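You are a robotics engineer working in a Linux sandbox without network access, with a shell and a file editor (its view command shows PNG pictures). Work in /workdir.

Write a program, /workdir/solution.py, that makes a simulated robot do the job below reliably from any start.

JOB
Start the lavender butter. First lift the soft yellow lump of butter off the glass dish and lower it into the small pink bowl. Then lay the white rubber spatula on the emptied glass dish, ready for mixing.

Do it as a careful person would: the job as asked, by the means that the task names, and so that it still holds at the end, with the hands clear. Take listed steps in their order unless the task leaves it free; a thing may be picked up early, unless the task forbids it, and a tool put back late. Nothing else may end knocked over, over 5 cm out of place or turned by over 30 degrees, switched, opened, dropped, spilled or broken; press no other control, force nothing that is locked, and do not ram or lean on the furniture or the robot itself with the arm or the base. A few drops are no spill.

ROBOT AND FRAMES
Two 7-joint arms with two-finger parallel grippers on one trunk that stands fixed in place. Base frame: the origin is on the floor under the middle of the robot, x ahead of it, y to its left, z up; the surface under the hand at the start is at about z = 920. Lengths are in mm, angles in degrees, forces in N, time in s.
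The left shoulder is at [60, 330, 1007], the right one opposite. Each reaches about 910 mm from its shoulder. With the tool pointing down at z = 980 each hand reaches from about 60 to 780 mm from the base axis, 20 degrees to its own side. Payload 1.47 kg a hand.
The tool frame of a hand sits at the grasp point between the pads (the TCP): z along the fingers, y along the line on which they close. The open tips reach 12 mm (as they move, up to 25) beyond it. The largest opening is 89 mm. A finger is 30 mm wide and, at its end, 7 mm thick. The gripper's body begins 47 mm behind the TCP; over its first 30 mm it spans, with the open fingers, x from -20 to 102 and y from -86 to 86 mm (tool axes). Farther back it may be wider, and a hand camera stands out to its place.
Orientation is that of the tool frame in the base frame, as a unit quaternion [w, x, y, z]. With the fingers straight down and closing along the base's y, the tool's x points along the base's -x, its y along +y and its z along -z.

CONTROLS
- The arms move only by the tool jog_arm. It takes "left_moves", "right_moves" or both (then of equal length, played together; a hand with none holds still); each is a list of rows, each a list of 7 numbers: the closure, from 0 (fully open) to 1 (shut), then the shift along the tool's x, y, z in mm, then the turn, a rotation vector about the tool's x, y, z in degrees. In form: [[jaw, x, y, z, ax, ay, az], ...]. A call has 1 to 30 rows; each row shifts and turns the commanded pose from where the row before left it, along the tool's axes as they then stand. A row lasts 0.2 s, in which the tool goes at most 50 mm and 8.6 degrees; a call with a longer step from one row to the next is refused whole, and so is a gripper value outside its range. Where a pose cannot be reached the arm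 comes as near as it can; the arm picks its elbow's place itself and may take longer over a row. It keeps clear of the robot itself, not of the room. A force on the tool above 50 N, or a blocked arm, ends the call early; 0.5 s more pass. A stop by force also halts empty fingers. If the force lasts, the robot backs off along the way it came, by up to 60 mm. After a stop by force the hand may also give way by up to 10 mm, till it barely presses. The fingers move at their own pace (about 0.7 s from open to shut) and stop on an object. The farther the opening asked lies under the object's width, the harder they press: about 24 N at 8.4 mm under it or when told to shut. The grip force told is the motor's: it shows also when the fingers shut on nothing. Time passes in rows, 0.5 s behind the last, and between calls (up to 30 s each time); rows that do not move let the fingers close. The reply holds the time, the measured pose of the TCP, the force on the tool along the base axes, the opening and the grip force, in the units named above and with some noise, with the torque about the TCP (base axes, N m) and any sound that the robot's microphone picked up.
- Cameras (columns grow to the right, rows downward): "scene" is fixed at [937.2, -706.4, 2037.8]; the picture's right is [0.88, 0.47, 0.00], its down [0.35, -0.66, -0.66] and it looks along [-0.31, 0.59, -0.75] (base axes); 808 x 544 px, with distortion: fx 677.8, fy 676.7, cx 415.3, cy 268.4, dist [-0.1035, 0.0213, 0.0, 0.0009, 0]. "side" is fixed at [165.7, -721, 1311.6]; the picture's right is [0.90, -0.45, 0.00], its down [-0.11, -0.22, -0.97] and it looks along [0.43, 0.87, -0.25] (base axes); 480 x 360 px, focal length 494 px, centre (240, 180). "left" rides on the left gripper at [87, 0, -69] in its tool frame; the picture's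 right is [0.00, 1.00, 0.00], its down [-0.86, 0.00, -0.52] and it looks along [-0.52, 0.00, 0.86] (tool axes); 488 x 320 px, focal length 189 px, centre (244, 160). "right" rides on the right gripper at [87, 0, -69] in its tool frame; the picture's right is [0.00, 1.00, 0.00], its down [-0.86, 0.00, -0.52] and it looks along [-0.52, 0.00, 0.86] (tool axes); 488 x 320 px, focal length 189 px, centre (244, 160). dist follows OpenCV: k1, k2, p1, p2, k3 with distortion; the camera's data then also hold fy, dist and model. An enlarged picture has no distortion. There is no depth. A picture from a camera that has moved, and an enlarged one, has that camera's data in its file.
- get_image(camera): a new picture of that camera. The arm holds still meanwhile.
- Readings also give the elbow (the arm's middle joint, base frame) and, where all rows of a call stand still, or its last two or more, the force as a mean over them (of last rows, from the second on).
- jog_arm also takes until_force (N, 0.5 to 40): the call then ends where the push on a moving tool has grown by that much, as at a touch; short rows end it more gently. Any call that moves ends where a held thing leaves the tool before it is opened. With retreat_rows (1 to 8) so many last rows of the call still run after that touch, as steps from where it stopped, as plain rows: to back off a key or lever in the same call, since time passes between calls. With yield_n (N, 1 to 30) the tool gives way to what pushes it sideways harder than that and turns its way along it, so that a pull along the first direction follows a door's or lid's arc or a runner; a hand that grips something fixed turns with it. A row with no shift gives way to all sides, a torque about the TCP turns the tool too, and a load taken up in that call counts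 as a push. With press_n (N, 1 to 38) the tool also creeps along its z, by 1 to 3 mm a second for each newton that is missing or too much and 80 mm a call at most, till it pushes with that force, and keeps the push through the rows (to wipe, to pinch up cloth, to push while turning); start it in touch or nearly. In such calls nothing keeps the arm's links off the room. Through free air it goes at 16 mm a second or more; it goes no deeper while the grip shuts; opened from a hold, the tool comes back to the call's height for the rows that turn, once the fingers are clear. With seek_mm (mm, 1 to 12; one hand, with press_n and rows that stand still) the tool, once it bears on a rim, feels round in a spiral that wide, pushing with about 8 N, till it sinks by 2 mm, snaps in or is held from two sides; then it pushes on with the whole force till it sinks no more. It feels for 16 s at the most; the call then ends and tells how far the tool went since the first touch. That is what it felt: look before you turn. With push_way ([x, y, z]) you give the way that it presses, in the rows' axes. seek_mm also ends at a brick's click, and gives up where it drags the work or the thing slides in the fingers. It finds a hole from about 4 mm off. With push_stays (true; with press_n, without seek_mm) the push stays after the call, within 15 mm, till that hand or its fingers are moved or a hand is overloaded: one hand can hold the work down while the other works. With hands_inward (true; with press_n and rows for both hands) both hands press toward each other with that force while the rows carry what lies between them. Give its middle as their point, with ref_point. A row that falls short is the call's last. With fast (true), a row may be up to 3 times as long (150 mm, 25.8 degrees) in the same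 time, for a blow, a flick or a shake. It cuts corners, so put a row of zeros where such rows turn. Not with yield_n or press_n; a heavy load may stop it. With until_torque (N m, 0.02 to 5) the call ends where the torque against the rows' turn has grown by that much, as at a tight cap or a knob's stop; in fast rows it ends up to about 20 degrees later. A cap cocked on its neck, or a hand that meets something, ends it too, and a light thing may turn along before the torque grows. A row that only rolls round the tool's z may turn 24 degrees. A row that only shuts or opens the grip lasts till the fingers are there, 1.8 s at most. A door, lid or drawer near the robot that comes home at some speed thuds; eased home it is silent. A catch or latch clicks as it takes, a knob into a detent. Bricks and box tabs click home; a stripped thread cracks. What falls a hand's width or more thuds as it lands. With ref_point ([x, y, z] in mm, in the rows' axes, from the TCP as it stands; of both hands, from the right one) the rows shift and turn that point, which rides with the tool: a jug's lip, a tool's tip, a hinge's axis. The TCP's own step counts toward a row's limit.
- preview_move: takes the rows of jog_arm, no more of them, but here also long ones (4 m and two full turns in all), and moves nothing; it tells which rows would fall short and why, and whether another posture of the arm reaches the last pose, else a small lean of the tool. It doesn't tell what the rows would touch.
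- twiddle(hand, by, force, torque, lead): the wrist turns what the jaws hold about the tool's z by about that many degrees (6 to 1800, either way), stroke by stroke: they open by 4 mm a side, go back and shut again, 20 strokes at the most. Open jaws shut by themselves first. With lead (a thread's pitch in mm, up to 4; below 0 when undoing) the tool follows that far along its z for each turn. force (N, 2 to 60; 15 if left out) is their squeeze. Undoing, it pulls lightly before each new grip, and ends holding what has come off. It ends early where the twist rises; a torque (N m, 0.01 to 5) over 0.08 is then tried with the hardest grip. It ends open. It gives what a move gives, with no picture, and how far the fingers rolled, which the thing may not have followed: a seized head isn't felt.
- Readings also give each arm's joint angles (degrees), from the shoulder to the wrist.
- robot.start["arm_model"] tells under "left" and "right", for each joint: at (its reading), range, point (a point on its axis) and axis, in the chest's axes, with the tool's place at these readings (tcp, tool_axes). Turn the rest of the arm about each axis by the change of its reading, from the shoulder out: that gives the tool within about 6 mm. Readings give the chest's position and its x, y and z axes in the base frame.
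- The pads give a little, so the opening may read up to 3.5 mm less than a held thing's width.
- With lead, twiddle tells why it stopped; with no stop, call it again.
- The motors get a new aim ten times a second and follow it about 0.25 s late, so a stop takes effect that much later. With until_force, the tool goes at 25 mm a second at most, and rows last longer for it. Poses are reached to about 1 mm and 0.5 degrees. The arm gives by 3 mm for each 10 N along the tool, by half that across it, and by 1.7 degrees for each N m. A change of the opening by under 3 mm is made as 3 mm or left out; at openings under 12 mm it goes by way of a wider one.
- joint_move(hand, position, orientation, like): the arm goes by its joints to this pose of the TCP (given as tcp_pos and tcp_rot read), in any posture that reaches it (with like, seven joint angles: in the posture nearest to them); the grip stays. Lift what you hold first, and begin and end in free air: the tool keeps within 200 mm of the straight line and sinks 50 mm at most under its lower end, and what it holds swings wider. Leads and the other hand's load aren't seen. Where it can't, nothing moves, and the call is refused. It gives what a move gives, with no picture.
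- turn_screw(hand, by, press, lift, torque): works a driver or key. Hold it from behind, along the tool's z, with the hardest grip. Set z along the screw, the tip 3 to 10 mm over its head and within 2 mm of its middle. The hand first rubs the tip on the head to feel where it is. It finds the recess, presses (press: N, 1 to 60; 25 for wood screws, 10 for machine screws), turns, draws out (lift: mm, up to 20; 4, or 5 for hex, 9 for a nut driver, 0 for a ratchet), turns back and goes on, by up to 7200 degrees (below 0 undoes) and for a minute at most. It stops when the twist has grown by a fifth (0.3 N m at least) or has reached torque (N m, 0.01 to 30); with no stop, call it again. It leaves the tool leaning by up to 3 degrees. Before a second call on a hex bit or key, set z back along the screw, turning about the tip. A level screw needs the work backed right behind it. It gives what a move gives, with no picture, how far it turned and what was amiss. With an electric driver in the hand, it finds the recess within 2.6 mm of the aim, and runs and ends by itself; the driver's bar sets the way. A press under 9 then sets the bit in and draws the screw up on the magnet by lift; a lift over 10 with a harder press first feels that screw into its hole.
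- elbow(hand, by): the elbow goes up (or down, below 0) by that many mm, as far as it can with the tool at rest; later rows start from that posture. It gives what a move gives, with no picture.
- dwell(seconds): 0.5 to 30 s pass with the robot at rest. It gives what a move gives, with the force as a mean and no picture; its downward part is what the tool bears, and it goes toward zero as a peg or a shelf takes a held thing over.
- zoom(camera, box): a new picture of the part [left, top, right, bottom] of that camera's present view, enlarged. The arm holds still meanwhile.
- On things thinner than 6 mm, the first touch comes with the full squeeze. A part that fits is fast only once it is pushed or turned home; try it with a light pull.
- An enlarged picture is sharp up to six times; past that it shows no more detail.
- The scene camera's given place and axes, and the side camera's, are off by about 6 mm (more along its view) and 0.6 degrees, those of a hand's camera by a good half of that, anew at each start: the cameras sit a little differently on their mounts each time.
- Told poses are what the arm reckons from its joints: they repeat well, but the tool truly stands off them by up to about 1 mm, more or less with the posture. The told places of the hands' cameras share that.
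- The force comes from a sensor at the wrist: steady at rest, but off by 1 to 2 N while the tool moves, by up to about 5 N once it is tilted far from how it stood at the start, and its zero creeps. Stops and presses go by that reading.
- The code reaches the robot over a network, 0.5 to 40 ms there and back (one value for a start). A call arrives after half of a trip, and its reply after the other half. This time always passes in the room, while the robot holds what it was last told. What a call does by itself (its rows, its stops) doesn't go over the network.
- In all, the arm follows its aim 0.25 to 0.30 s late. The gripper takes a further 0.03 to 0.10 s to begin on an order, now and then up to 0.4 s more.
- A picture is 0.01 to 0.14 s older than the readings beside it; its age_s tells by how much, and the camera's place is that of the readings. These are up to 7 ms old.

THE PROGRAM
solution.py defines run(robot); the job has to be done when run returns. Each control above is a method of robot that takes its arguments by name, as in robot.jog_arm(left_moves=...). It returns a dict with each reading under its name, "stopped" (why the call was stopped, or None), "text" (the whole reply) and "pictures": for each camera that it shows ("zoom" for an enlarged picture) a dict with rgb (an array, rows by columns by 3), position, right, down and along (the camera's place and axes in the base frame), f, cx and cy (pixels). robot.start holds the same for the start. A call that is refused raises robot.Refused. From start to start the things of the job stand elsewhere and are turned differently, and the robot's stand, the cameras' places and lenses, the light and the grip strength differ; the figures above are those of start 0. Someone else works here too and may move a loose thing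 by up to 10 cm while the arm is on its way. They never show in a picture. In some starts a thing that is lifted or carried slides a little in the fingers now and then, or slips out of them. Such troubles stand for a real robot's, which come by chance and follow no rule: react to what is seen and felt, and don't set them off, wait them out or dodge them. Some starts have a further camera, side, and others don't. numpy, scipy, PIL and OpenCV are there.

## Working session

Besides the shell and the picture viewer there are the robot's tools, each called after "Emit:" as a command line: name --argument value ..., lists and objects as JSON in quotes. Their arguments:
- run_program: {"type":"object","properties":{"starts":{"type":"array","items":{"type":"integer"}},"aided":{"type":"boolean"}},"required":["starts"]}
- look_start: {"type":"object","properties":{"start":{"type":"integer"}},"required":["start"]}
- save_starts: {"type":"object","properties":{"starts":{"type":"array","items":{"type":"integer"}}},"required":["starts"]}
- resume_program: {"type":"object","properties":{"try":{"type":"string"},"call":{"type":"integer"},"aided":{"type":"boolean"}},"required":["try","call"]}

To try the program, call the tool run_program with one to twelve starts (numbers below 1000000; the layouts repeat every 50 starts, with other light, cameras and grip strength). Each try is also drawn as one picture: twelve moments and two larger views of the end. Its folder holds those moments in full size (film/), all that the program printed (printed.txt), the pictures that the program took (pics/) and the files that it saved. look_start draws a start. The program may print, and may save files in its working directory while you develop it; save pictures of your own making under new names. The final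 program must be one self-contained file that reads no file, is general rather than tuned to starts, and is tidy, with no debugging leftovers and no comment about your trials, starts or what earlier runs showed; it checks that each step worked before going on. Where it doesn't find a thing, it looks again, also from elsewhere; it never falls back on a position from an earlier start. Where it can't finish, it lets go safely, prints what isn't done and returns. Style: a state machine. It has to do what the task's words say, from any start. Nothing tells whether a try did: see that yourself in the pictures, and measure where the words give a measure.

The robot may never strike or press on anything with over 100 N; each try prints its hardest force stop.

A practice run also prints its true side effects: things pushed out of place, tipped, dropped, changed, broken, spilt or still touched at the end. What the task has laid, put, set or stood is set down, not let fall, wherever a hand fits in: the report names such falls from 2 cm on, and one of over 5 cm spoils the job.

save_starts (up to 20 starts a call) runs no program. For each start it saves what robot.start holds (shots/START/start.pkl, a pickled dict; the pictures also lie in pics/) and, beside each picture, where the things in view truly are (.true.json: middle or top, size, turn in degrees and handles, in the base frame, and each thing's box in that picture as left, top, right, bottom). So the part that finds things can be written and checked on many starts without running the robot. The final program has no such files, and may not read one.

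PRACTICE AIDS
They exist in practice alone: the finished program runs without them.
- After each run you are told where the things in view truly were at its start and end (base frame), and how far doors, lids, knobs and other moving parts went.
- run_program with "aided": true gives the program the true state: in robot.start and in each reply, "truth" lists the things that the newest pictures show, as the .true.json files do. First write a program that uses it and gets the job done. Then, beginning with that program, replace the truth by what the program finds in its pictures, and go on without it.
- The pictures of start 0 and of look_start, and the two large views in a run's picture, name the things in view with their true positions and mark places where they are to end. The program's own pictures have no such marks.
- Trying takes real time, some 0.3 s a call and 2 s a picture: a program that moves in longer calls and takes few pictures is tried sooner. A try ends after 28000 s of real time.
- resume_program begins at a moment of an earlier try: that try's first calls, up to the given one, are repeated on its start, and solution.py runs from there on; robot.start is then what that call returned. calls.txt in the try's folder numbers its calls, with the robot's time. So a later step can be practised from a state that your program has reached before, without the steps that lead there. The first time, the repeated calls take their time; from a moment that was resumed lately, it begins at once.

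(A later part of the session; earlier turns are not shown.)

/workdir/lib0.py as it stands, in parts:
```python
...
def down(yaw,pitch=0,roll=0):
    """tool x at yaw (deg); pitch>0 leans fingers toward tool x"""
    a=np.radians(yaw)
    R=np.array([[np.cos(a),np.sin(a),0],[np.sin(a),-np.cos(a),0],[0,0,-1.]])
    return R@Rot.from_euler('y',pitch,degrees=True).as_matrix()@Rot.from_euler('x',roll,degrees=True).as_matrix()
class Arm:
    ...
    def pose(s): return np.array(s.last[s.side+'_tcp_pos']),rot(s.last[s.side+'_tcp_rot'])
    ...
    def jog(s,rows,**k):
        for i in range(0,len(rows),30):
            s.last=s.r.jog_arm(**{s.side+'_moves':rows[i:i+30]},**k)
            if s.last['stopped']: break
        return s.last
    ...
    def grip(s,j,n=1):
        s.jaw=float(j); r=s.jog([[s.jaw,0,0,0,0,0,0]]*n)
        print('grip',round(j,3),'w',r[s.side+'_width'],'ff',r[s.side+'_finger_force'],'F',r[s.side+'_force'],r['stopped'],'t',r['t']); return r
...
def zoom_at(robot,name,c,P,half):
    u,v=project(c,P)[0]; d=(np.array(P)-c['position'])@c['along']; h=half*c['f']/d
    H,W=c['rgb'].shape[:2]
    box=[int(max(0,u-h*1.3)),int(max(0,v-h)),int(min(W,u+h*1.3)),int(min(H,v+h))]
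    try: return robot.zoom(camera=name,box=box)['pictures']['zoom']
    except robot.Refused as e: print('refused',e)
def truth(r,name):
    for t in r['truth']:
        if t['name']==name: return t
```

Emit:
run_program --starts '[0,1,3,7]' --aided true

```text
start 0: the program ran to its end; ended at 38 s after 30 calls; force stops 0; side effects: none; picture: runs/005_start0/film.png
truly, at the start (base frame, mm): butter lump middle [486.0, -76.0, 938.0]; pink bowl top [519.0, 145.0, 927.0], turned 172.0 degrees; rubber spatula middle [835.0, 11.0, 928.0], turned 1.0 degrees; glass dish middle [485.0, -74.0, 935.0], turned 76.0 degrees; jar cap middle [575.0, -259.0, 1032.0], turned 117.0 degrees; teaspoon middle [375.0, 17.0, 928.0], turned -83.0 degrees; lavender sprig middle [473.0, -262.0, 924.0], turned -176.0 degrees; lavender jar middle [575.0, -259.0, 976.0], turned 117.0 degrees; small bowl middle [519.0, 145.0, 957.0], turned 172.0 degrees; dish towel middle [499.0, -354.0, 938.0], its own corners [[574.0, -317.0, 934.0], [573.0, -388.0, 927.0], [592.0, -387.0, 939.0], [604.0, -340.0, 926.0]], 20% lying open; corn cob middle [478.0, 448.0, 1077.0], turned -90.0 degrees; chicken drumstick middle [629.0, 396.0, 1066.0]; corn cob middle [554.0, 476.0, 1076.0], turned 90.0 degrees; lavender sprig middle [683.0, -325.0, 924.0], turned -170.0 degrees
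truly, at the end (base frame, mm): butter lump middle [520.0, 145.0, 944.0]; pink bowl top [519.0, 145.0, 927.0], turned 172.0 degrees; rubber spatula middle [835.0, 11.0, 928.0], turned 1.0 degrees; glass dish middle [485.0, -74.0, 935.0], turned 76.0 degrees; small bowl middle [519.0, 145.0, 957.0], turned 172.0 degrees; teaspoon middle [375.0, 17.0, 928.0], turned -83.0 degrees; chicken drumstick middle [629.0, 396.0, 1066.0]; chicken thigh middle [702.0, 391.0, 1065.0]; corn cob middle [478.0, 448.0, 1077.0], turned -90.0 degrees; corn cob middle [554.0, 476.0, 1076.0], turned 90.0 degrees; grill plate middle [592.0, 478.0, 1048.0], turned 90.0 degrees; cutting board middle [766.0, -52.0, 922.0], turned 89.0 degrees; electric grill middle [592.0, 478.0, 980.0], turned 90.0 degrees; dish towel middle [499.0, -354.0, 938.0], its own corners [[574.0, -317.0, 934.0], [573.0, -388.0, 927.0], [592.0, -387.0, 939.0], [604.0, -340.0, 926.0]], 20% lying open; jar cap middle [575.0, -259.0, 1032.0], turned 117.0 degrees; lavender sprig middle [473.0, -262.0, 924.0], turned -176.0 degrees
ng as the tool got q [62.7, 25.6, -23.8, 88.7, 11.0, 67.9, -57.1] t 12.2
touch 945.6
go left [486.  -76.  950.6] err [ 0.   0.2 -0.4] 0.58 F [0.1, 0.1, 0.0] w 57.9 0.0 None q [62.8, 25.4, -23.9, 88.4, 10.3, 68.4, -57.2] t 13.9
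grip 0.483 w 45.9 ff 0.4 F [-0.1, 0.1, 0.0] None t 14.9
grip 0.685 w 33.6 ff 15.1 F [-0.2, 0.1, 2.2] None t 16.1
   dwell 17.1 31.5 11.9 [-0.11, 0.09, 2.51]
   dwell 18.1 31.2 10.4 [-0.08, 0.09, 2.52]
   dwell 19.2 31.2 10.1 [-0.08, 0.05, 2.51]
   dwell 20.2 31.2 9.7 [-0.08, 0.05, 2.49]
gripped {'name': 'butter lump', 'centre': [487.0, -76.0, 940.0], 'corners': [[471.0, -100.0, 931.0], [495.0, -106.0, 940.0], [495.0, -42.0, 937.0], [481.0, -42.0, 935.0]], 'top_z': 972.0}
go left [486. -76. 985.] err [-0.3  0.2 -1.8] 0.25 F [-0.1, 0.3, -0.5] w 30.9 9.4 None q [62.0, 24.3, -23.6, 84.2, 10.1, 73.4, -56.5] t 22.2
   dwell 23.3 30.9 8.8 [-0.05, 0.04, -0.59]
   dwell 24.3 30.9 9.0 [-0.05, 0.06, -0.6]
lifted {'name': 'butter lump', 'centre': [486.0, -76.0, 972.0], 'corners': [[470.0, -100.0, 963.0], [494.0, -106.0, 971.0], [494.0, -41.0, 968.0], [480.0, -42.0, 966.0]], 'top_z': 1003.0}
go left [ 486.  -76. 1040.] err [ 0.   0.  -0.3] 0.16 F [-0.2, -0.1, -0.7] w 30.9 9.0 None q [60.4, 24.4, -23.0, 74.8, 9.5, 82.7, -55.8] t 25.7
go left [ 519.  145. 1040.] err [ 0.  -0.3  1.1] 0.43 F [0.1, -0.2, -0.5] w 30.9 9.2 None q [49.7, 3.5, -28.5, 101.1, 1.3, 75.9, -73.0] t 28.1
   dwell 29.1 30.9 9.6 [0.04, -0.11, -0.46]
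   dwell 30.2 30.9 9.4 [0.01, -0.12, -0.44]
over {'name': 'butter lump', 'centre': [520.0, 145.0, 1030.0], 'corners': [[503.0, 121.0, 1020.0], [528.0, 115.0, 1029.0], [528.0, 179.0, 1026.0], [514.0, 179.0, 1025.0]], 'top_z': 1061.0}
go left [519. 145. 975.] err [ 0.8 -1.   0.6] 0.36 F [-0.1, -0.4, -0.2] w 30.9 9.1 None q [48.7, 5.0, -27.6, 110.3, 2.6, 64.9, -73.9] t 31.8
go left [519. 145. 950.] err [-0.2  0.4  5. ] 0.41 F [0.0, -0.1, 0.7] w 30.9 8.9 stopped in row 12 (left hand): the force on the tool changed by as much as was asked; the commanded pose now lies on the row's line, as far along as the tool got q [48.1, 6.2, -27.3, 112.2, 3.5, 62.6, -74.7] t 34.8
grip 0.416 w 51.9 ff 0.0 F [0.0, -0.2, 0.0] None t 35.8
go left [ 519.  145. 1060.] err [-0.9  0.  -0.8] 0.28 F [-0.1, 0.1, -0.3] w 51.9 0.0 None q [47.3, 3.0, -26.1, 98.6, 1.2, 78.5, -72.9] t 38.0
out {'name': 'butter lump', 'centre': [520.0, 145.0, 944.0], 'corners': [[504.0, 121.0, 934.0], [529.0, 115.0, 943.0], [527.0, 180.0, 940.0], [513.0, 179.0, 939.0]], 'top_z': 975.0}

start 1: the program ran to its end; ended at 37 s after 30 calls; force stops 0; side effects: none; picture: runs/005_start1/film.png
truly, at the start (base frame, mm): butter lump middle [436.0, -26.0, 938.0]; pink bowl top [452.0, 223.0, 927.0], turned -99.0 degrees; rubber spatula middle [824.0, 145.0, 928.0], turned -90.0 degrees; glass dish middle [435.0, -24.0, 935.0], turned 76.0 degrees; jar cap middle [525.0, -209.0, 1032.0], turned 117.0 degrees; lavender sprig middle [423.0, -212.0, 924.0], turned -176.0 degrees; teaspoon middle [325.0, 67.0, 928.0], turned -83.0 degrees; lavender jar middle [525.0, -209.0, 976.0], turned 117.0 degrees; small bowl middle [452.0, 223.0, 957.0], turned -99.0 degrees; dish towel middle [449.0,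 -304.0, 938.0], its own corners [[524.0, -267.0, 934.0], [523.0, -338.0, 927.0], [542.0, -337.0, 939.0], [554.0, -289.0, 926.0]], 20% lying open; corn cob middle [428.0, 498.0, 1077.0], turned -90.0 degrees
truly, at the end (base frame, mm): butter lump middle [454.0, 224.0, 944.0]; pink bowl top [452.0, 223.0, 927.0], turned -99.0 degrees; rubber spatula middle [824.0, 145.0, 928.0], turned -90.0 degrees; glass dish middle [435.0, -24.0, 935.0], turned 76.0 degrees; small bowl middle [452.0, 223.0, 957.0], turned -99.0 degrees; teaspoon middle [325.0, 67.0, 928.0], turned -83.0 degrees; chicken drumstick middle [579.0, 447.0, 1066.0]; corn cob middle [428.0, 498.0, 1077.0], turned -90.0 degrees; chicken thigh middle [652.0, 441.0, 1065.0]; corn cob middle [504.0, 526.0, 1076.0], turned 90.0 degrees; grill plate middle [542.0, 528.0, 1048.0], turned 90.0 degrees; electric grill middle [542.0, 528.0, 980.0], turned 90.0 degrees; dish towel middle [449.0, -304.0, 938.0], its own corners [[524.0, -267.0, 934.0], [523.0, -338.0, 927.0], [542.0, -337.0, 939.0], [554.0, -289.0, 926.0]], 20% lying open; jar cap middle [525.0, -209.0, 1032.0], turned 117.0 degrees; cutting board middle [716.0, -2.0, 922.0], turned 89.0 degrees; chicken drumstick middle [659.0, 552.0, 1066.0]
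ong as the tool got q [39.4, 10.2, 4.2, 108.0, -0.7, 61.8, -49.8] t 11.5
touch 945.8
go left [436.  -26.  950.8] err [-0.5  0.  -0.5] 0.18 F [0.0, -0.1, 0.2] w 58.1 0.1 None q [39.4, 9.9, 4.3, 107.7, -0.6, 62.5, -50.2] t 12.4
grip 0.483 w 45.9 ff 0.0 F [-0.4, -0.2, 0.3] None t 13.4
grip 0.753 w 34.0 ff 16.5 F [-0.2, -0.4, 2.7] None t 14.4
   dwell 15.4 29.9 15.2 [-0.14, -0.17, 2.66]
   dwell 16.4 28.6 12.1 [0.06, -0.14, 3.6]
   dwell 17.5 28.6 11.8 [-0.35, 0.25, 3.47]
   dwell 18.5 28.6 11.7 [-0.28, 0.18, 3.45]
gripped {'name': 'butter lump', 'centre': [436.0, -26.0, 941.0], 'corners': [[421.0, -50.0, 931.0], [443.0, -57.0, 941.0], [444.0, 10.0, 938.0], [430.0, 9.0, 937.0]], 'top_z': 973.0}
go left [436. -26. 985.] err [-0.3  0.4 -0.2] 0.12 F [0.1, 0.0, -0.6] w 27.9 11.9 None q [39.2, 8.4, 4.6, 103.8, -0.9, 67.8, -49.9] t 20.6
   dwell 21.6 27.9 11.1 [-0.18, -0.02, -0.45]
   dwell 22.6 27.9 11.6 [-0.2, -0.04, -0.47]
lifted {'name': 'butter lump', 'centre': [435.0, -25.0, 973.0], 'corners': [[420.0, -49.0, 964.0], [442.0, -56.0, 973.0], [444.0, 11.0, 970.0], [430.0, 10.0, 969.0]], 'top_z': 1005.0}
go left [ 436.  -26. 1040.] err [-0.4 -0.3 -0.2] 0.26 F [0.2, 0.1, -0.3] w 27.9 11.8 None q [39.0, 7.6, 5.0, 95.8, -0.9, 76.7, -50.0] t 24.1
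go left [ 452.  223. 1040.] err [-0.3  0.8 -1.9] 0.26 F [0.2, 0.2, 0.1] w 27.9 11.6 None q [24.9, -14.2, -8.8, 119.8, -2.0, 74.4, -77.0] t 26.6
   dwell 27.7 27.9 11.4 [0.03, -0.04, -0.31]
   dwell 28.7 27.9 11.4 [0.02, -0.04, -0.32]
over {'name': 'butter lump', 'centre': [452.0, 224.0, 1027.0], 'corners': [[436.0, 199.0, 1018.0], [459.0, 193.0, 1027.0], [460.0, 259.0, 1025.0], [446.0, 259.0, 1023.0]], 'top_z': 1059.0}
go left [452. 223. 975.] err [1.  0.  1.1] 0.26 F [0.1, 0.1, -0.2] w 27.9 11.7 None q [24.7, -12.1, -8.9, 128.2, -1.9, 64.0, -77.1] t 30.4
go left [452. 223. 950.] err [ 0.  -0.4  5.6] 0.26 F [0.0, -0.3, 0.6] w 27.9 11.3 stopped in row 13 (left hand): the force on the tool changed by as much as was asked; the commanded pose now lies on the row's line, as far along as the tool got q [24.6, -11.5, -8.7, 131.0, -2.2, 60.1, -76.8] t 33.5
grip 0.416 w 52.0 ff 0.1 F [0.0, -0.1, 0.3] None t 34.9
go left [ 452.  223. 1060.] err [-0.7  0.3 -0.4] 0.26 F [-0.1, -0.4, -0.1] w 52.0 0.0 None q [24.4, -14.7, -7.9, 116.9, -2.2, 77.4, -76.7] t 36.8
out {'name': 'butter lump', 'centre': [454.0, 224.0, 944.0], 'corners': [[437.0, 200.0, 936.0], [459.0, 193.0, 945.0], [464.0, 259.0, 941.0], [450.0, 259.0, 939.0]], 'top_z': 976.0}

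start 3: the program ran to its end; ended at 37 s after 30 calls; force stops 0; side effects: none; picture: runs/005_start3/film.png
truly, at the start (base frame, mm): butter lump middle [536.0, -26.0, 938.0]; pink bowl top [514.0, 244.0, 927.0], turned -12.0 degrees; rubber spatula middle [798.0, 1.0, 928.0], turned 143.0 degrees; glass dish middle [535.0, -24.0, 935.0], turned 76.0 degrees; jar cap middle [625.0, -209.0, 1032.0], turned 117.0 degrees; lavender sprig middle [523.0, -212.0, 924.0], turned -176.0 degrees; lavender jar middle [625.0, -209.0, 976.0], turned 117.0 degrees; teaspoon middle [425.0, 67.0, 928.0], turned -83.0 degrees; dish towel middle [549.0, -304.0, 938.0], its own corners [[624.0, -267.0, 934.0], [623.0, -338.0, 927.0], [642.0, -337.0, 939.0], [654.0, -289.0, 926.0]], 20% lying open; small bowl middle [514.0, 244.0, 957.0], turned -12.0 degrees
truly, at the end (base frame, mm): butter lump middle [516.0, 244.0, 947.0]; pink bowl top [514.0, 244.0, 927.0], turned -12.0 degrees; rubber spatula middle [798.0, 1.0, 928.0], turned 143.0 degrees; glass dish middle [535.0, -24.0, 935.0], turned 76.0 degrees; small bowl middle [514.0, 244.0, 957.0], turned -12.0 degrees; teaspoon middle [425.0, 67.0, 928.0], turned -83.0 degrees; chicken drumstick middle [679.0, 447.0, 1066.0]; corn cob middle [528.0, 498.0, 1077.0], turned -90.0 degrees; corn cob middle [604.0, 526.0, 1076.0], turned 90.0 degrees; chicken thigh middle [752.0, 441.0, 1065.0]; grill plate middle [642.0, 528.0, 1048.0], turned 90.0 degrees; electric grill middle [642.0, 528.0, 980.0], turned 90.0 degrees; dish towel middle [549.0, -304.0, 938.0], its own corners [[624.0, -267.0, 934.0], [623.0, -338.0, 927.0], [642.0, -337.0, 939.0], [654.0, -289.0, 926.0]], 20% lying open; cutting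 board middle [816.0, -2.0, 922.0], turned 89.0 degrees; lavender sprig middle [523.0, -212.0, 924.0], turned -176.0 degrees; jar cap middle [625.0, -209.0, 1032.0], turned 117.0 degrees
g as the tool got q [46.0, 25.8, -11.7, 86.7, 5.4, 68.3, -60.5] t 12.8
touch 945.7
go left [536.  -26.  950.7] err [-0.3 -0.3 -0.5] 0.25 F [-0.5, 0.1, -0.1] w 58.0 0.1 None q [46.0, 25.6, -11.6, 86.1, 5.4, 69.1, -60.3] t 13.7
grip 0.483 w 46.1 ff 0.8 F [-0.7, 0.2, 0.2] None t 14.7
grip 1.0 w 28.8 ff 23.7 F [-0.3, 0.0, 3.2] None t 16.0
   dwell 17.0 25.2 25.5 [-0.7, 0.46, 3.33]
   dwell 18.0 23.7 26.0 [-0.22, 0.48, 4.22]
   dwell 19.0 22.4 23.6 [-0.84, 0.49, 4.07]
   dwell 20.0 22.0 22.3 [-0.83, 0.59, 4.15]
gripped {'name': 'butter lump', 'centre': [537.0, -26.0, 943.0], 'corners': [[524.0, -52.0, 933.0], [542.0, -60.0, 942.0], [545.0, 12.0, 940.0], [531.0, 12.0, 938.0]], 'top_z': 976.0}
go left [536. -26. 985.] err [-0.4  0.7 -2. ] 0.51 F [-0.6, 0.4, -0.5] w 20.4 23.6 None q [45.3, 24.6, -11.3, 82.1, 5.2, 74.0, -60.3] t 22.0
   dwell 23.0 20.4 22.5 [-0.48, 0.23, -0.42]
   dwell 24.0 20.0 21.6 [-0.47, 0.24, -0.4]
lifted {'name': 'butter lump', 'centre': [536.0, -24.0, 972.0], 'corners': [[531.0, -61.0, 961.0], [541.0, -60.0, 972.0], [543.0, 15.0, 969.0], [537.0, 20.0, 966.0]], 'top_z': 1006.0}
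go left [ 536.  -26. 1040.] err [ 0.2  0.  -0.2] 0.37 F [-0.1, 0.1, -0.8] w 20.0 22.2 None q [44.7, 24.7, -10.8, 72.7, 4.3, 82.9, -60.0] t 25.4
go left [ 514.  244. 1040.] err [-1.2 -0.8  0.1] 0.28 F [-0.5, 0.5, -0.4] w 19.2 25.7 None q [30.8, -3.9, -19.2, 109.1, -1.5, 74.5, -81.8] t 28.1
   dwell 29.2 19.2 25.1 [-0.14, 0.35, -0.43]
   dwell 30.2 19.2 24.9 [-0.15, 0.35, -0.45]
over {'name': 'butter lump', 'centre': [513.0, 244.0, 1029.0], 'corners': [[509.0, 206.0, 1018.0], [518.0, 207.0, 1029.0], [521.0, 284.0, 1027.0], [515.0, 289.0, 1024.0]], 'top_z': 1064.0}
go left [514. 244. 975.] err [0.5 0.8 0.6] 0.32 F [-0.4, 0.3, -0.2] w 18.8 24.7 None q [30.1, -1.8, -19.1, 117.5, -0.8, 64.0, -82.6] t 31.7
go left [514. 244. 950.] err [ 0.7 -0.6  8.8] 0.51 F [-0.4, 0.3, 0.7] w 18.8 24.2 stopped in row 11 (left hand): the force on the tool changed by as much as was asked; the commanded pose now lies on the row's line, as far along as the tool got q [29.8, -0.5, -19.1, 118.8, 0.1, 62.0, -83.2] t 34.5
grip 0.416 w 51.9 ff 0.1 F [-0.4, 0.4, -0.2] None t 35.4
go left [ 514.  244. 1060.] err [-0.5 -0.6  0. ] 0.52 F [-0.4, 0.5, 0.0] w 51.9 0.1 None q [29.5, -3.7, -17.9, 105.6, -1.3, 77.9, -82.5] t 37.4
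out {'name': 'butter lump', 'centre': [516.0, 244.0, 947.0], 'corners': [[515.0, 289.0, 940.0], [514.0, 206.0, 937.0], [523.0, 208.0, 949.0], [522.0, 284.0, 943.0]], 'top_z': 982.0}

start 7: the program ran to its end; ended at 37 s after 30 calls; force stops 0; side effects: none; picture: runs/005_start7/film.png
truly, at the start (base frame, mm): butter lump middle [503.0, -85.0, 938.0]; pink bowl top [534.0, 158.0, 927.0], turned 90.0 degrees; rubber spatula middle [677.0, -100.0, 928.0], turned -63.0 degrees; glass dish middle [504.0, -87.0, 935.0], turned -87.0 degrees; jar cap middle [575.0, -259.0, 1032.0], turned 117.0 degrees; lavender sprig middle [473.0, -262.0, 924.0], turned -176.0 degrees; teaspoon middle [375.0, 17.0, 928.0], turned -83.0 degrees; lavender jar middle [575.0, -259.0, 976.0], turned 117.0 degrees; dish towel middle [499.0, -354.0, 938.0], its own corners [[574.0, -317.0, 934.0], [573.0, -388.0, 927.0], [592.0, -387.0, 939.0], [604.0, -339.0, 926.0]], 20% lying open; small bowl middle [534.0, 158.0, 957.0], turned 90.0 degrees; corn cob middle [478.0, 448.0, 1077.0], turned -90.0 degrees
truly, at the end (base frame, mm): butter lump middle [534.0, 157.0, 943.0]; pink bowl top [534.0, 158.0, 927.0], turned 90.0 degrees; rubber spatula middle [677.0, -100.0, 928.0], turned -63.0 degrees; glass dish middle [504.0, -87.0, 935.0], turned -87.0 degrees; small bowl middle [534.0, 158.0, 957.0], turned 90.0 degrees; teaspoon middle [375.0, 17.0, 928.0], turned -83.0 degrees; chicken drumstick middle [629.0, 397.0, 1066.0]; chicken thigh middle [702.0, 391.0, 1065.0]; corn cob middle [478.0, 448.0, 1077.0], turned -90.0 degrees; corn cob middle [554.0, 476.0, 1076.0], turned 90.0 degrees; grill plate middle [592.0, 478.0, 1048.0], turned 90.0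 degrees; electric grill middle [592.0, 478.0, 980.0], turned 90.0 degrees; cutting board middle [766.0, -52.0, 922.0], turned 89.0 degrees; dish towel middle [499.0, -354.0, 938.0], its own corners [[574.0, -317.0, 934.0], [573.0, -388.0, 927.0], [592.0, -387.0, 939.0], [604.0, -339.0, 926.0]], 20% lying open; jar cap middle [575.0, -259.0, 1032.0], turned 117.0 degrees; chicken drumstick middle [709.0, 502.0, 1066.0]
e row's line, as far along as the tool got q [49.2, 27.9, -7.7, 83.3, 3.5, 68.9, -35.9] t 12.3
touch 944.8
go left [503.  -85.  949.8] err [-0.3  0.2  0.5] 0.37 F [-0.4, 0.0, 0.2] w 57.9 0.0 None q [48.8, 28.1, -7.5, 82.0, 3.9, 70.4, -36.3] t 13.3
grip 0.483 w 46.1 ff 0.6 F [-0.5, -0.2, 0.1] None t 14.2
grip 0.652 w 33.6 ff 13.5 F [0.4, 0.1, 2.8] None t 15.4
   dwell 16.4 32.6 9.8 [-0.29, 0.22, 3.28]
   dwell 17.4 32.6 8.9 [-0.28, 0.12, 3.3]
   dwell 18.5 32.6 9.2 [-0.28, 0.06, 3.27]
   dwell 19.5 32.6 8.9 [-0.27, 0.03, 3.27]
gripped {'name': 'butter lump', 'centre': [502.0, -86.0, 940.0], 'corners': [[485.0, -60.0, 939.0], [505.0, -121.0, 936.0], [518.0, -116.0, 934.0], [512.0, -59.0, 931.0]], 'top_z': 971.0}
go left [503. -85. 985.] err [-0.3  0.1 -1.6] 0.14 F [0.0, 0.0, -0.8] w 32.3 8.0 None q [48.5, 27.3, -7.3, 77.9, 3.5, 75.2, -35.9] t 21.5
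   dwell 22.6 32.3 7.9 [0.07, 0.0, -0.76]
   dwell 23.6 32.3 7.7 [0.07, 0.01, -0.76]
lifted {'name': 'butter lump', 'centre': [503.0, -86.0, 972.0], 'corners': [[486.0, -60.0, 971.0], [505.0, -121.0, 968.0], [518.0, -116.0, 966.0], [512.0, -58.0, 963.0]], 'top_z': 1003.0}
go left [ 503.  -85. 1040.] err [ 0.4 -0.2  0.1] 0.14 F [0.0, 0.0, -0.4] w 32.3 8.4 None q [47.7, 28.1, -6.8, 67.2, 3.2, 85.1, -35.7] t 25.1
go left [ 534.  158. 1040.] err [-0.7 -0.5  0.2] 0.27 F [0.0, -0.5, -0.1] w 32.3 8.3 None q [32.8, 5.0, -13.5, 99.0, 1.2, 76.3, -58.0] t 27.6
   dwell 28.6 32.3 7.4 [0.05, 0.07, -0.06]
   dwell 29.7 32.3 7.9 [0.03, 0.07, -0.06]
over {'name': 'butter lump', 'centre': [533.0, 157.0, 1029.0], 'corners': [[517.0, 183.0, 1028.0], [536.0, 122.0, 1025.0], [549.0, 127.0, 1023.0], [543.0, 184.0, 1020.0]], 'top_z': 1060.0}
go left [534. 158. 975.] err [1.  0.8 0.4] 0.36 F [0.1, 0.4, -0.2] w 32.3 7.7 None q [32.3, 6.4, -13.0, 108.2, 1.3, 65.4, -58.2] t 31.3
go left [534. 158. 950.] err [0.4 0.3 5.1] 0.26 F [-0.4, -0.1, 1.0] w 32.3 7.6 stopped in row 13 (left hand): the force on the tool changed by as much as was asked; the commanded pose now lies on the row's line, as far along as the tool got q [32.0, 7.3, -12.8, 110.4, 2.1, 62.4, -58.7] t 34.4
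grip 0.416 w 52.5 ff 0.1 F [-0.2, -0.2, 0.4] None t 35.3
go left [ 534.  158. 1060.] err [-0.7 -0.1 -0.7] 0.16 F [-0.1, -0.1, 0.2] w 52.5 0.1 None q [31.4, 4.8, -12.1, 96.3, 1.2, 79.0, -57.9] t 37.3
out {'name': 'butter lump', 'centre': [534.0, 157.0, 943.0], 'corners': [[517.0, 183.0, 942.0], [537.0, 123.0, 940.0], [550.0, 128.0, 939.0], [543.0, 185.0, 934.0]], 'top_z': 974.0}
```

```bash
cd /workdir; cat > reach.py <<'E'
import json,pickle,glob,os,numpy as np
from lib0 import *
d=pickle.load(open('shots/0/start.pkl','rb')); m=d['arm_model']['left']
P=np.array(m['point']); A=np.array(m['axis']); tcp=np.array(m['tcp']); z=np.array(m['tool_axes'])[2]
v=tcp-P[5]; print('along',v@z,'off',np.linalg.norm(v-(v@z)*z),'upper',np.linalg.norm(P[3]-P[0]),'fore',np.linalg.norm(P[5]-P[3]))
def stretch(side,p,R):
    sh=np.array([60,330*(1 if side=='left' else -1),1007.]); z=R[:,2]
    v=p-247*z-sh; a=v@z; r=np.linalg.norm(v-a*z)
    return np.hypot(a,r-76)
for s in range(30):
    t=[t for t in json.load(open(f'shots/{s}/pics/000_scene.true.json'))['things'] if t['name']=='rubber spatula'][0]
    c=np.array(t['centre']); yaw=t['yaw']; u=np.array([np.cos(np.radians(yaw)),np.sin(np.radians(yaw)),0])
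    out=[]
    for sg in (20,-30,-90,75):
        best=None
        for roll in (0,8,16):
          for pitch in range(0,61,5):
            for side in('left','right'):
              for fl in (0,180):
                for sr in (1,-1):
                  R=down(yaw+fl,pitch,roll*sr); p=c+sg*u-np.array([0,0,3])-24*R[:,2]+[0,0,15*np.sin(np.radians(pitch))]
                  if best is None and stretch(side,p,R)<640: best=f'{side[0]} p{pitch} r{roll}'
        out.append(f'{sg}: {best}'.ljust(18))
    print(s,c[:2],yaw,*out,sep='\t')
E
python3 reach.py
```

```text
along 246.78638 off 75.94659722701445 upper 297.7003862946772 fore 351.1530293191275
0	[835.  11.]	1.0	20: l p45 r0      	-30: l p30 r0     	-90: l p20 r0     	75: l p60 r8      
1	[824. 145.]	-90.0	20: l p25 r16     	-30: l p20 r16    	-90: l p5 r16     	75: l p35 r16     
2	[784. 125.]	-146.0	20: l p20 r0      	-30: l p30 r0     	-90: l p45 r0     	75: l p10 r0      
3	[798.   1.]	143.0	20: l p25 r0      	-30: l p35 r0     	-90: l p55 r0     	75: l p10 r0      
4	[ 827. -149.]	75.0	20: r p60 r0      	-30: r p50 r0     	-90: r p40 r0     	75: r p50 r8      
5	[ 648. -109.]	118.0	20: r p0 r0       	-30: r p0 r0      	-90: r p0 r0      	75: l p0 r0       
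6	[741. 141.]	14.0	20: l p10 r0      	-30: l p0 r0      	-90: l p0 r0      	75: l p20 r0      
7	[ 677. -100.]	-63.0	20: r p0 r0       	-30: r p0 r0      	-90: l p0 r0      	75: r p0 r0       
8	[804.  46.]	97.0	20: l p35 r8      	-30: l p45 r8     	-90: l p60 r8     	75: l p55 r0      
9	[ 782. -103.]	-55.0	20: l p45 r0      	-30: l p30 r0     	-90: l p20 r0     	75: r p35 r8      
10	[798. -33.]	-170.0	20: r p20 r0      	-30: r p30 r0     	-90: r p50 r0     	75: r p10 r0      
11	[785.   2.]	83.0	20: r p60 r0      	-30: r p50 r0     	-90: r p40 r0     	75: r p50 r8      
12	[ 867. -120.]	-84.0	20: None          	-30: None         	-90: None         	75: None          
13	[796. 102.]	21.0	20: l p30 r0      	-30: l p20 r0     	-90: l p5 r0      	75: l p40 r0      
14	[863.  43.]	110.0	20: l p50 r8      	-30: l p50 r16    	-90: None         	75: l p50 r0      
15	[861.  62.]	119.0	20: l p50 r0      	-30: l p50 r8     	-90: None         	75: l p35 r0      
16	[690. -40.]	98.0	20: r p10 r0      	-30: r p0 r0      	-90: r p0 r0      	75: l p0 r0       
17	[793.  91.]	66.0	20: r p55 r0      	-30: r p40 r0     	-90: r p25 r0     	75: l p20 r16     
18	[741. -65.]	-94.0	20: r p20 r0      	-30: r p30 r0     	-90: r p40 r0     	75: r p10 r0      
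19	[771. 168.]	-178.0	20: l p5 r0       	-30: l p15 r0     	-90: l p30 r0     	75: l p0 r0       
20	[788. 123.]	-85.0	20: l p55 r0      	-30: l p50 r0     	-90: l p50 r0     	75: l p35 r8      
21	[660.  -9.]	92.0	20: l p0 r0       	-30: r p0 r0      	-90: r p0 r0      	75: l p0 r0       
22	[857. 164.]	-53.0	20: l p45 r0      	-30: l p35 r0     	-90: l p20 r0     	75: l p50 r8      
23	[784. -36.]	-114.0	20: r p25 r0      	-30: r p35 r0     	-90: r p50 r0     	75: r p15 r0      
24	[801. -82.]	-38.0	20: l p45 r0      	-30: l p30 r0     	-90: l p15 r0     	75: r p60 r0      
25	[777. -32.]	-20.0	20: l p30 r0      	-30: l p20 r0     	-90: l p10 r0     	75: l p45 r0      
26	[880. 142.]	21.0	20: l p50 r0      	-30: l p35 r0     	-90: l p25 r0     	75: l p60 r16     
27	[ 877. -152.]	163.0	20: r p35 r0      	-30: r p50 r0     	-90: None         	75: r p25 r0      
28	[753.  93.]	133.0	20: l p10 r0      	-30: l p20 r0     	-90: l p30 r0     	75: l p0 r0       
29	[673.  40.]	131.0	20: l p0 r0       	-30: l p5 r0      	-90: l p20 r0     	75: l p0 r0       
```

```bash
cd /workdir; cat >> lib0.py <<'E'
LOG=open('log.txt','w')
def print(*a):
    import builtins; builtins.print(*a,file=LOG,flush=True)
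def wrap(a): return (a+180)%360-180
def euler(R):
    e=Rot.from_matrix(R@np.diag([1,-1,-1.])).as_euler('ZYX',degrees=True); return e[0],-e[1],e[2]
def azim(side,p): return np.degrees(np.arctan2(p[1]-(330 if side=='left' else -330),p[0]-60))
def stretch(side,p,R):
    sh=np.array([60,330*(1 if side=='left' else -1),1007.]); z=R[:,2]
    v=p-247*z-sh; a=v@z; r=np.linalg.norm(v-a*z)
    return np.hypot(a,r-76)
def move(A,p,yaw,pitch=0,roll=0,step=35,turn=7,**k):
    p=np.array(p,float); p0,R0=A.pose(); y0,pi0,r0=euler(R0)
    a0=azim(A.side,p0); a1=azim(A.side,p)
    dy=(a1+wrap(yaw-a1))-(a0+wrap(y0-a0))
    n=max(1,int(np.ceil(max(np.linalg.norm(p-p0)/step,np.linalg.norm([dy,pitch-pi0,roll-r0])/turn))))
    rows=[];Rk=R0
    for i in range(1,n+1):
        f=i/n; Rn=down(y0+f*dy,pi0+f*(pitch-pi0),r0+f*(roll-r0))
        rows.append([A.jaw,*map(float,Rk.T@(p-p0)/n),*map(float,Rot.from_matrix(Rk.T@Rn).as_rotvec(degrees=True))]); Rk=Rn
    r=A.jog(rows,**k); p1,R1=A.pose(); s=A
    print('mv',s.side[0],p.round(1),round(yaw),pitch,'err',(p1-p).round(1),round(np.degrees(Rot.from_matrix(R1.T@Rk).magnitude()),2),'F',r[s.side+'_force'],'w',r[s.side+'_width'],r[s.side+'_finger_force'],(r['stopped'] or '')[:70],'q',np.round(r[s.side+'_joint angles']).astype(int),'t',r['t'])
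    return r
def tip(w): return 12+np.sqrt(55**2-((w-18)/2)**2)-42.04
def tcp_for(contact,R,w):
    c=np.array([-15*np.sign(R[2,0]) if abs(R[2,0])>.05 else 0,0,tip(w)]); return np.array(contact)-R@c
E
cat lib0.py > solution.py; cat >> solution.py <<'E'

def run(robot):
    S=robot.start; P=S['pictures']
    t=truth(S,'rubber spatula'); c=np.array(t['centre']); yaw=t['yaw']; u=np.array([np.cos(np.radians(yaw)),np.sin(np.radians(yaw)),0]); 
    d=np.array(truth(S,'glass dish')['centre']); dyaw=truth(S,'glass dish')['yaw']
    side,s,pitch,fl={835:('left',20,47,0),796:('left',-90,20,0),677:('right',20,0,180),867:('right',None,45,0)}[int(c[0])]
    A=Arm(robot,side); O=Arm(robot,'left' if side=='right' else 'right')
    move(O,[300,400 if O.side=='left' else -400,1280],180)
    def look(tag):
        r=robot.get_image(camera=side); print(tag,truth(r,'rubber spatula'))
        p,_=A.pose()
        zoom_at(robot,'side',P['side'],p-[0,0,20],100)
    up=np.array([0,0,1.])
    if s is None:
        n=np.array([-u[1],u[0],0]); n*=np.sign(n[0]); ty=np.degrees(np.arctan2(n[1],n[0])); pitch=50
        R=down(ty,pitch); A.jaw=1-70/89
        g=c+u*25+n*35; g[2]=924; p=tcp_for(g,R,70); print('stretch',stretch(side,p,R))
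        move(A,p+up*100-n*60,ty,pitch); look('hover')
        move(A,p+up*12,ty,pitch,step=20)
        move(A,p-up*8,ty,pitch,step=3,until_force=3); print('touch',A.pose()[0]-p)
        p=A.pose()[0]+up*2; move(A,p,ty,pitch); look('behind')
        move(A,p-n*80,ty,pitch,step=10); look('half')
        move(A,p-n*200,ty,pitch,step=10); look('raked')
        move(A,p-n*195+up*100,ty,pitch); look('up')
        return
    ty=yaw+fl; R=down(ty,pitch); A.jaw=1-36/89
    g=c+u*s; g[2]=924; p=tcp_for(g,R,20); print('stretch',stretch(side,p,R))
    move(A,p+up*20-R[:,2]*100,ty,pitch); look('hover')
    move(A,p+up*12,ty,pitch,step=20)
    move(A,p-up*8,ty,pitch,step=3,until_force=3); print('touch',A.pose()[0]-p)
    p=A.pose()[0]+up*1.5; move(A,p,ty,pitch); look('around')
    A.grip(1); look('gripped')
    move(A,p+up*20,ty,pitch,step=5); r=robot.dwell(seconds=1); print(r[side+'_mean force'],r[side+'_ft_torque']); look('lifted')
    move(A,p+up*70-R[:,2]*30,ty,pitch,step=10)
    a=azim(side,d); ty2=dyaw if abs(wrap(dyaw-a))<90 else dyaw+180
    u2=np.array([np.cos(np.radians(ty2+fl)),np.sin(np.radians(ty2+fl)),0])
    g=d+u2*(s-10); g[2]=951; p=tcp_for(g,down(ty2,pitch),13)
    move(A,p+up*50,ty2,pitch,step=20,turn=5); look('over')
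    move(A,p+up*10,ty2,pitch,step=20)
    move(A,p-up*25,ty2,pitch,step=2,until_force=1.5); print('touch',A.pose()[0]-p); look('down')
    A.grip(1-36/89); look('open')
    move(A,A.pose()[0]+up*100,ty2,pitch,step=15); look('up')
E
```

```text
(no output)
```

Emit:
run_program --starts '[0,13,7,12]' --aided true

```text
start 0: the program ran to its end; ended at 40 s after 31 calls; force stops 0; side effects: none; picture: runs/006_start0/film.png
truly, at the start (base frame, mm): butter lump middle [486.0, -76.0, 938.0]; pink bowl top [519.0, 145.0, 927.0], turned 172.0 degrees; rubber spatula middle [835.0, 11.0, 928.0], turned 1.0 degrees; glass dish middle [485.0, -74.0, 935.0], turned 76.0 degrees; jar cap middle [575.0, -259.0, 1032.0], turned 117.0 degrees; teaspoon middle [375.0, 17.0, 928.0], turned -83.0 degrees; lavender sprig middle [473.0, -262.0, 924.0], turned -176.0 degrees; lavender jar middle [575.0, -259.0, 976.0], turned 117.0 degrees; small bowl middle [519.0, 145.0, 957.0], turned 172.0 degrees; dish towel middle [499.0, -354.0, 938.0], its own corners [[574.0, -317.0, 934.0], [573.0, -388.0, 927.0], [592.0, -387.0, 939.0], [604.0, -340.0, 926.0]], 20% lying open; corn cob middle [478.0, 448.0, 1077.0], turned -90.0 degrees; chicken drumstick middle [629.0, 396.0, 1066.0]; corn cob middle [554.0, 476.0, 1076.0], turned 90.0 degrees; lavender sprig middle [683.0, -325.0, 924.0], turned -170.0 degrees
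truly, at the end (base frame, mm): butter lump middle [497.0, -82.0, 938.0]; pink bowl top [519.0, 145.0, 927.0], turned 172.0 degrees; rubber spatula middle [490.0, -69.0, 961.0], turned -103.0 degrees; glass dish middle [485.0, -74.0, 935.0], turned 76.0 degrees; jar cap middle [575.0, -259.0, 1032.0], turned 117.0 degrees; teaspoon middle [375.0, 17.0, 928.0], turned -83.0 degrees; lavender jar middle [575.0, -259.0, 976.0], turned 117.0 degrees; lavender sprig middle [473.0, -262.0, 924.0], turned -176.0 degrees; small bowl middle [519.0, 145.0, 957.0], turned 172.0 degrees; dish towel middle [499.0, -354.0, 938.0], its own corners [[574.0, -317.0, 934.0], [573.0, -388.0, 927.0], [592.0, -387.0, 939.0], [604.0, -340.0, 926.0]], 20% lying open; cutting board middle [766.0, -52.0, 922.0], turned 89.0 degrees; lavender sprig middle [683.0, -325.0, 924.0], turned -170.0 degrees; large mug middle [676.0, -410.0, 982.0], turned -54.0 degrees

start 13: the program ran to its end; ended at 41 s after 31 calls; force stops 0; side effects: none; picture: runs/006_start13/film.png
truly, at the start (base frame, mm): butter lump middle [486.0, -76.0, 938.0]; pink bowl top [501.0, 179.0, 927.0], turned 75.0 degrees; rubber spatula middle [796.0, 102.0, 928.0], turned 21.0 degrees; glass dish middle [485.0, -74.0, 935.0], turned 76.0 degrees; teaspoon middle [375.0, 17.0, 928.0], turned -83.0 degrees; jar cap middle [575.0, -259.0, 1032.0], turned 117.0 degrees; small bowl middle [501.0, 179.0, 957.0], turned 75.0 degrees; lavender sprig middle [473.0, -262.0, 924.0], turned -176.0 degrees; corn cob middle [478.0, 448.0, 1077.0], turned -90.0 degrees; lavender jar middle [575.0, -259.0, 976.0], turned 117.0 degrees
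truly, at the end (base frame, mm): butter lump middle [485.0, -77.0, 938.0]; pink bowl top [501.0, 179.0, 927.0], turned 75.0 degrees; rubber spatula middle [488.0, -62.0, 965.0], turned -104.0 degrees; glass dish middle [485.0, -74.0, 935.0], turned 76.0 degrees; small bowl middle [501.0, 179.0, 957.0], turned 75.0 degrees; teaspoon middle [375.0, 17.0, 928.0], turned -83.0 degrees; jar cap middle [575.0, -259.0, 1032.0], turned 117.0 degrees; lavender jar middle [575.0, -259.0, 976.0], turned 117.0 degrees; cutting board middle [766.0, -52.0, 922.0], turned 89.0 degrees; lavender sprig middle [473.0, -262.0, 924.0], turned -176.0 degrees; chicken drumstick middle [629.0, 397.0, 1066.0]; dish towel middle [499.0, -354.0, 938.0], its own corners [[574.0, -317.0, 934.0], [573.0, -388.0, 927.0], [592.0, -387.0, 939.0], [604.0, -339.0, 926.0]], 20% lying open; lavender sprig middle [683.0, -325.0, 924.0], turned -170.0 degrees; chicken thigh middle [702.0, 391.0, 1065.0]; corn cob middle [478.0, 448.0, 1077.0], turned -90.0 degrees

start 7: the program ran to its end; ended at 35 s after 31 calls; force stops 0; side effects: none; picture: runs/006_start7/film.png
truly, at the start (base frame, mm): butter lump middle [503.0, -85.0, 938.0]; pink bowl top [534.0, 158.0, 927.0], turned 90.0 degrees; rubber spatula middle [677.0, -100.0, 928.0], turned -63.0 degrees; glass dish middle [504.0, -87.0, 935.0], turned -87.0 degrees; jar cap middle [575.0, -259.0, 1032.0], turned 117.0 degrees; lavender sprig middle [473.0, -262.0, 924.0], turned -176.0 degrees; teaspoon middle [375.0, 17.0, 928.0], turned -83.0 degrees; lavender jar middle [575.0, -259.0, 976.0], turned 117.0 degrees; dish towel middle [499.0, -354.0, 938.0], its own corners [[574.0, -317.0, 934.0], [573.0, -388.0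, 927.0], [592.0, -387.0, 939.0], [604.0, -339.0, 926.0]], 20% lying open; small bowl middle [534.0, 158.0, 957.0], turned 90.0 degrees; corn cob middle [478.0, 448.0, 1077.0], turned -90.0 degrees
truly, at the end (base frame, mm): butter lump middle [501.0, -84.0, 938.0]; pink bowl top [534.0, 158.0, 927.0], turned 90.0 degrees; rubber spatula middle [505.0, -77.0, 965.0], turned -88.0 degrees; glass dish middle [504.0, -87.0, 935.0], turned -87.0 degrees; jar cap middle [575.0, -259.0, 1032.0], turned 117.0 degrees; lavender jar middle [575.0, -259.0, 976.0], turned 117.0 degrees; lavender sprig middle [473.0, -262.0, 924.0], turned -176.0 degrees; teaspoon middle [375.0, 17.0, 928.0], turned -83.0 degrees; corn cob middle [478.0, 448.0, 1077.0], turned -90.0 degrees; small bowl middle [534.0, 158.0, 957.0], turned 90.0 degrees; dish towel middle [499.0, -354.0, 938.0], its own corners [[574.0, -317.0, 934.0], [573.0, -388.0, 927.0], [592.0, -387.0, 939.0], [604.0, -339.0, 926.0]], 20% lying open; cutting board middle [766.0, -52.0, 922.0], turned 89.0 degrees; lavender sprig middle [683.0, -325.0, 924.0], turned -170.0 degrees; corn cob middle [554.0, 476.0, 1076.0], turned 90.0 degrees; large mug middle [676.0, -410.0, 982.0], turned -54.0 degrees; grill plate middle [592.0, 478.0, 1048.0], turned 90.0 degrees

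start 12: the program ran to its end; ended at 29 s after 19 calls; force stops 0; side effects: none; picture: runs/006_start12/film.png
truly, at the start (base frame, mm): butter lump middle [486.0, -76.0, 938.0]; pink bowl top [411.0, 197.0, 927.0], turned 177.0 degrees; rubber spatula middle [867.0, -120.0, 928.0], turned -84.0 degrees; glass dish middle [485.0, -74.0, 935.0], turned 76.0 degrees; small bowl middle [411.0, 197.0, 957.0], turned 177.0 degrees; jar cap middle [575.0, -259.0, 1032.0], turned 117.0 degrees; teaspoon middle [375.0, 17.0, 928.0], turned -83.0 degrees; lavender sprig middle [473.0, -262.0, 924.0], turned -176.0 degrees; lavender jar middle [575.0, -259.0, 976.0], turned 117.0 degrees; corn cob middle [478.0, 448.0, 1077.0], turned -90.0 degrees; dish towel middle [499.0, -354.0, 938.0], its own corners [[574.0, -317.0, 934.0], [573.0, -388.0, 927.0], [592.0, -387.0, 939.0], [604.0, -340.0, 926.0]], 20% lying open; chicken drumstick middle [629.0, 396.0, 1066.0]; corn cob middle [554.0, 476.0, 1076.0], turned 90.0 degrees
truly, at the end (base frame, mm): butter lump middle [486.0, -76.0, 938.0]; pink bowl top [411.0, 197.0, 927.0], turned 177.0 degrees; rubber spatula middle [692.0, -127.0, 928.0], turned -95.0 degrees; glass dish middle [485.0, -74.0, 935.0], turned 76.0 degrees; jar cap middle [574.0, -258.0, 1032.0], turned 121.0 degrees; cutting board middle [757.0, -54.0, 922.0], turned 89.0 degrees; lavender jar middle [574.0, -258.0, 976.0], turned 121.0 degrees; lavender sprig middle [683.0, -325.0, 924.0], turned -170.0 degrees; large mug middle [676.0, -410.0, 982.0], turned -54.0 degrees; corn cob middle [478.0, 448.0, 1077.0], turned -90.0 degrees; lavender sprig middle [473.0, -262.0, 924.0], turned -176.0 degrees; dish towel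 middle [499.0, -354.0, 938.0], its own corners [[574.0, -317.0, 934.0], [573.0, -388.0, 927.0], [592.0, -387.0, 939.0], [604.0, -340.0, 926.0]], 20% lying open; corn cob middle [554.0, 476.0, 1076.0], turned 90.0 degrees; grill plate middle [592.0, 478.0, 1048.0], turned 90.0 degrees; chicken drumstick middle [629.0, 396.0, 1066.0]; small bowl middle [411.0, 197.0, 957.0], turned 177.0 degrees
```

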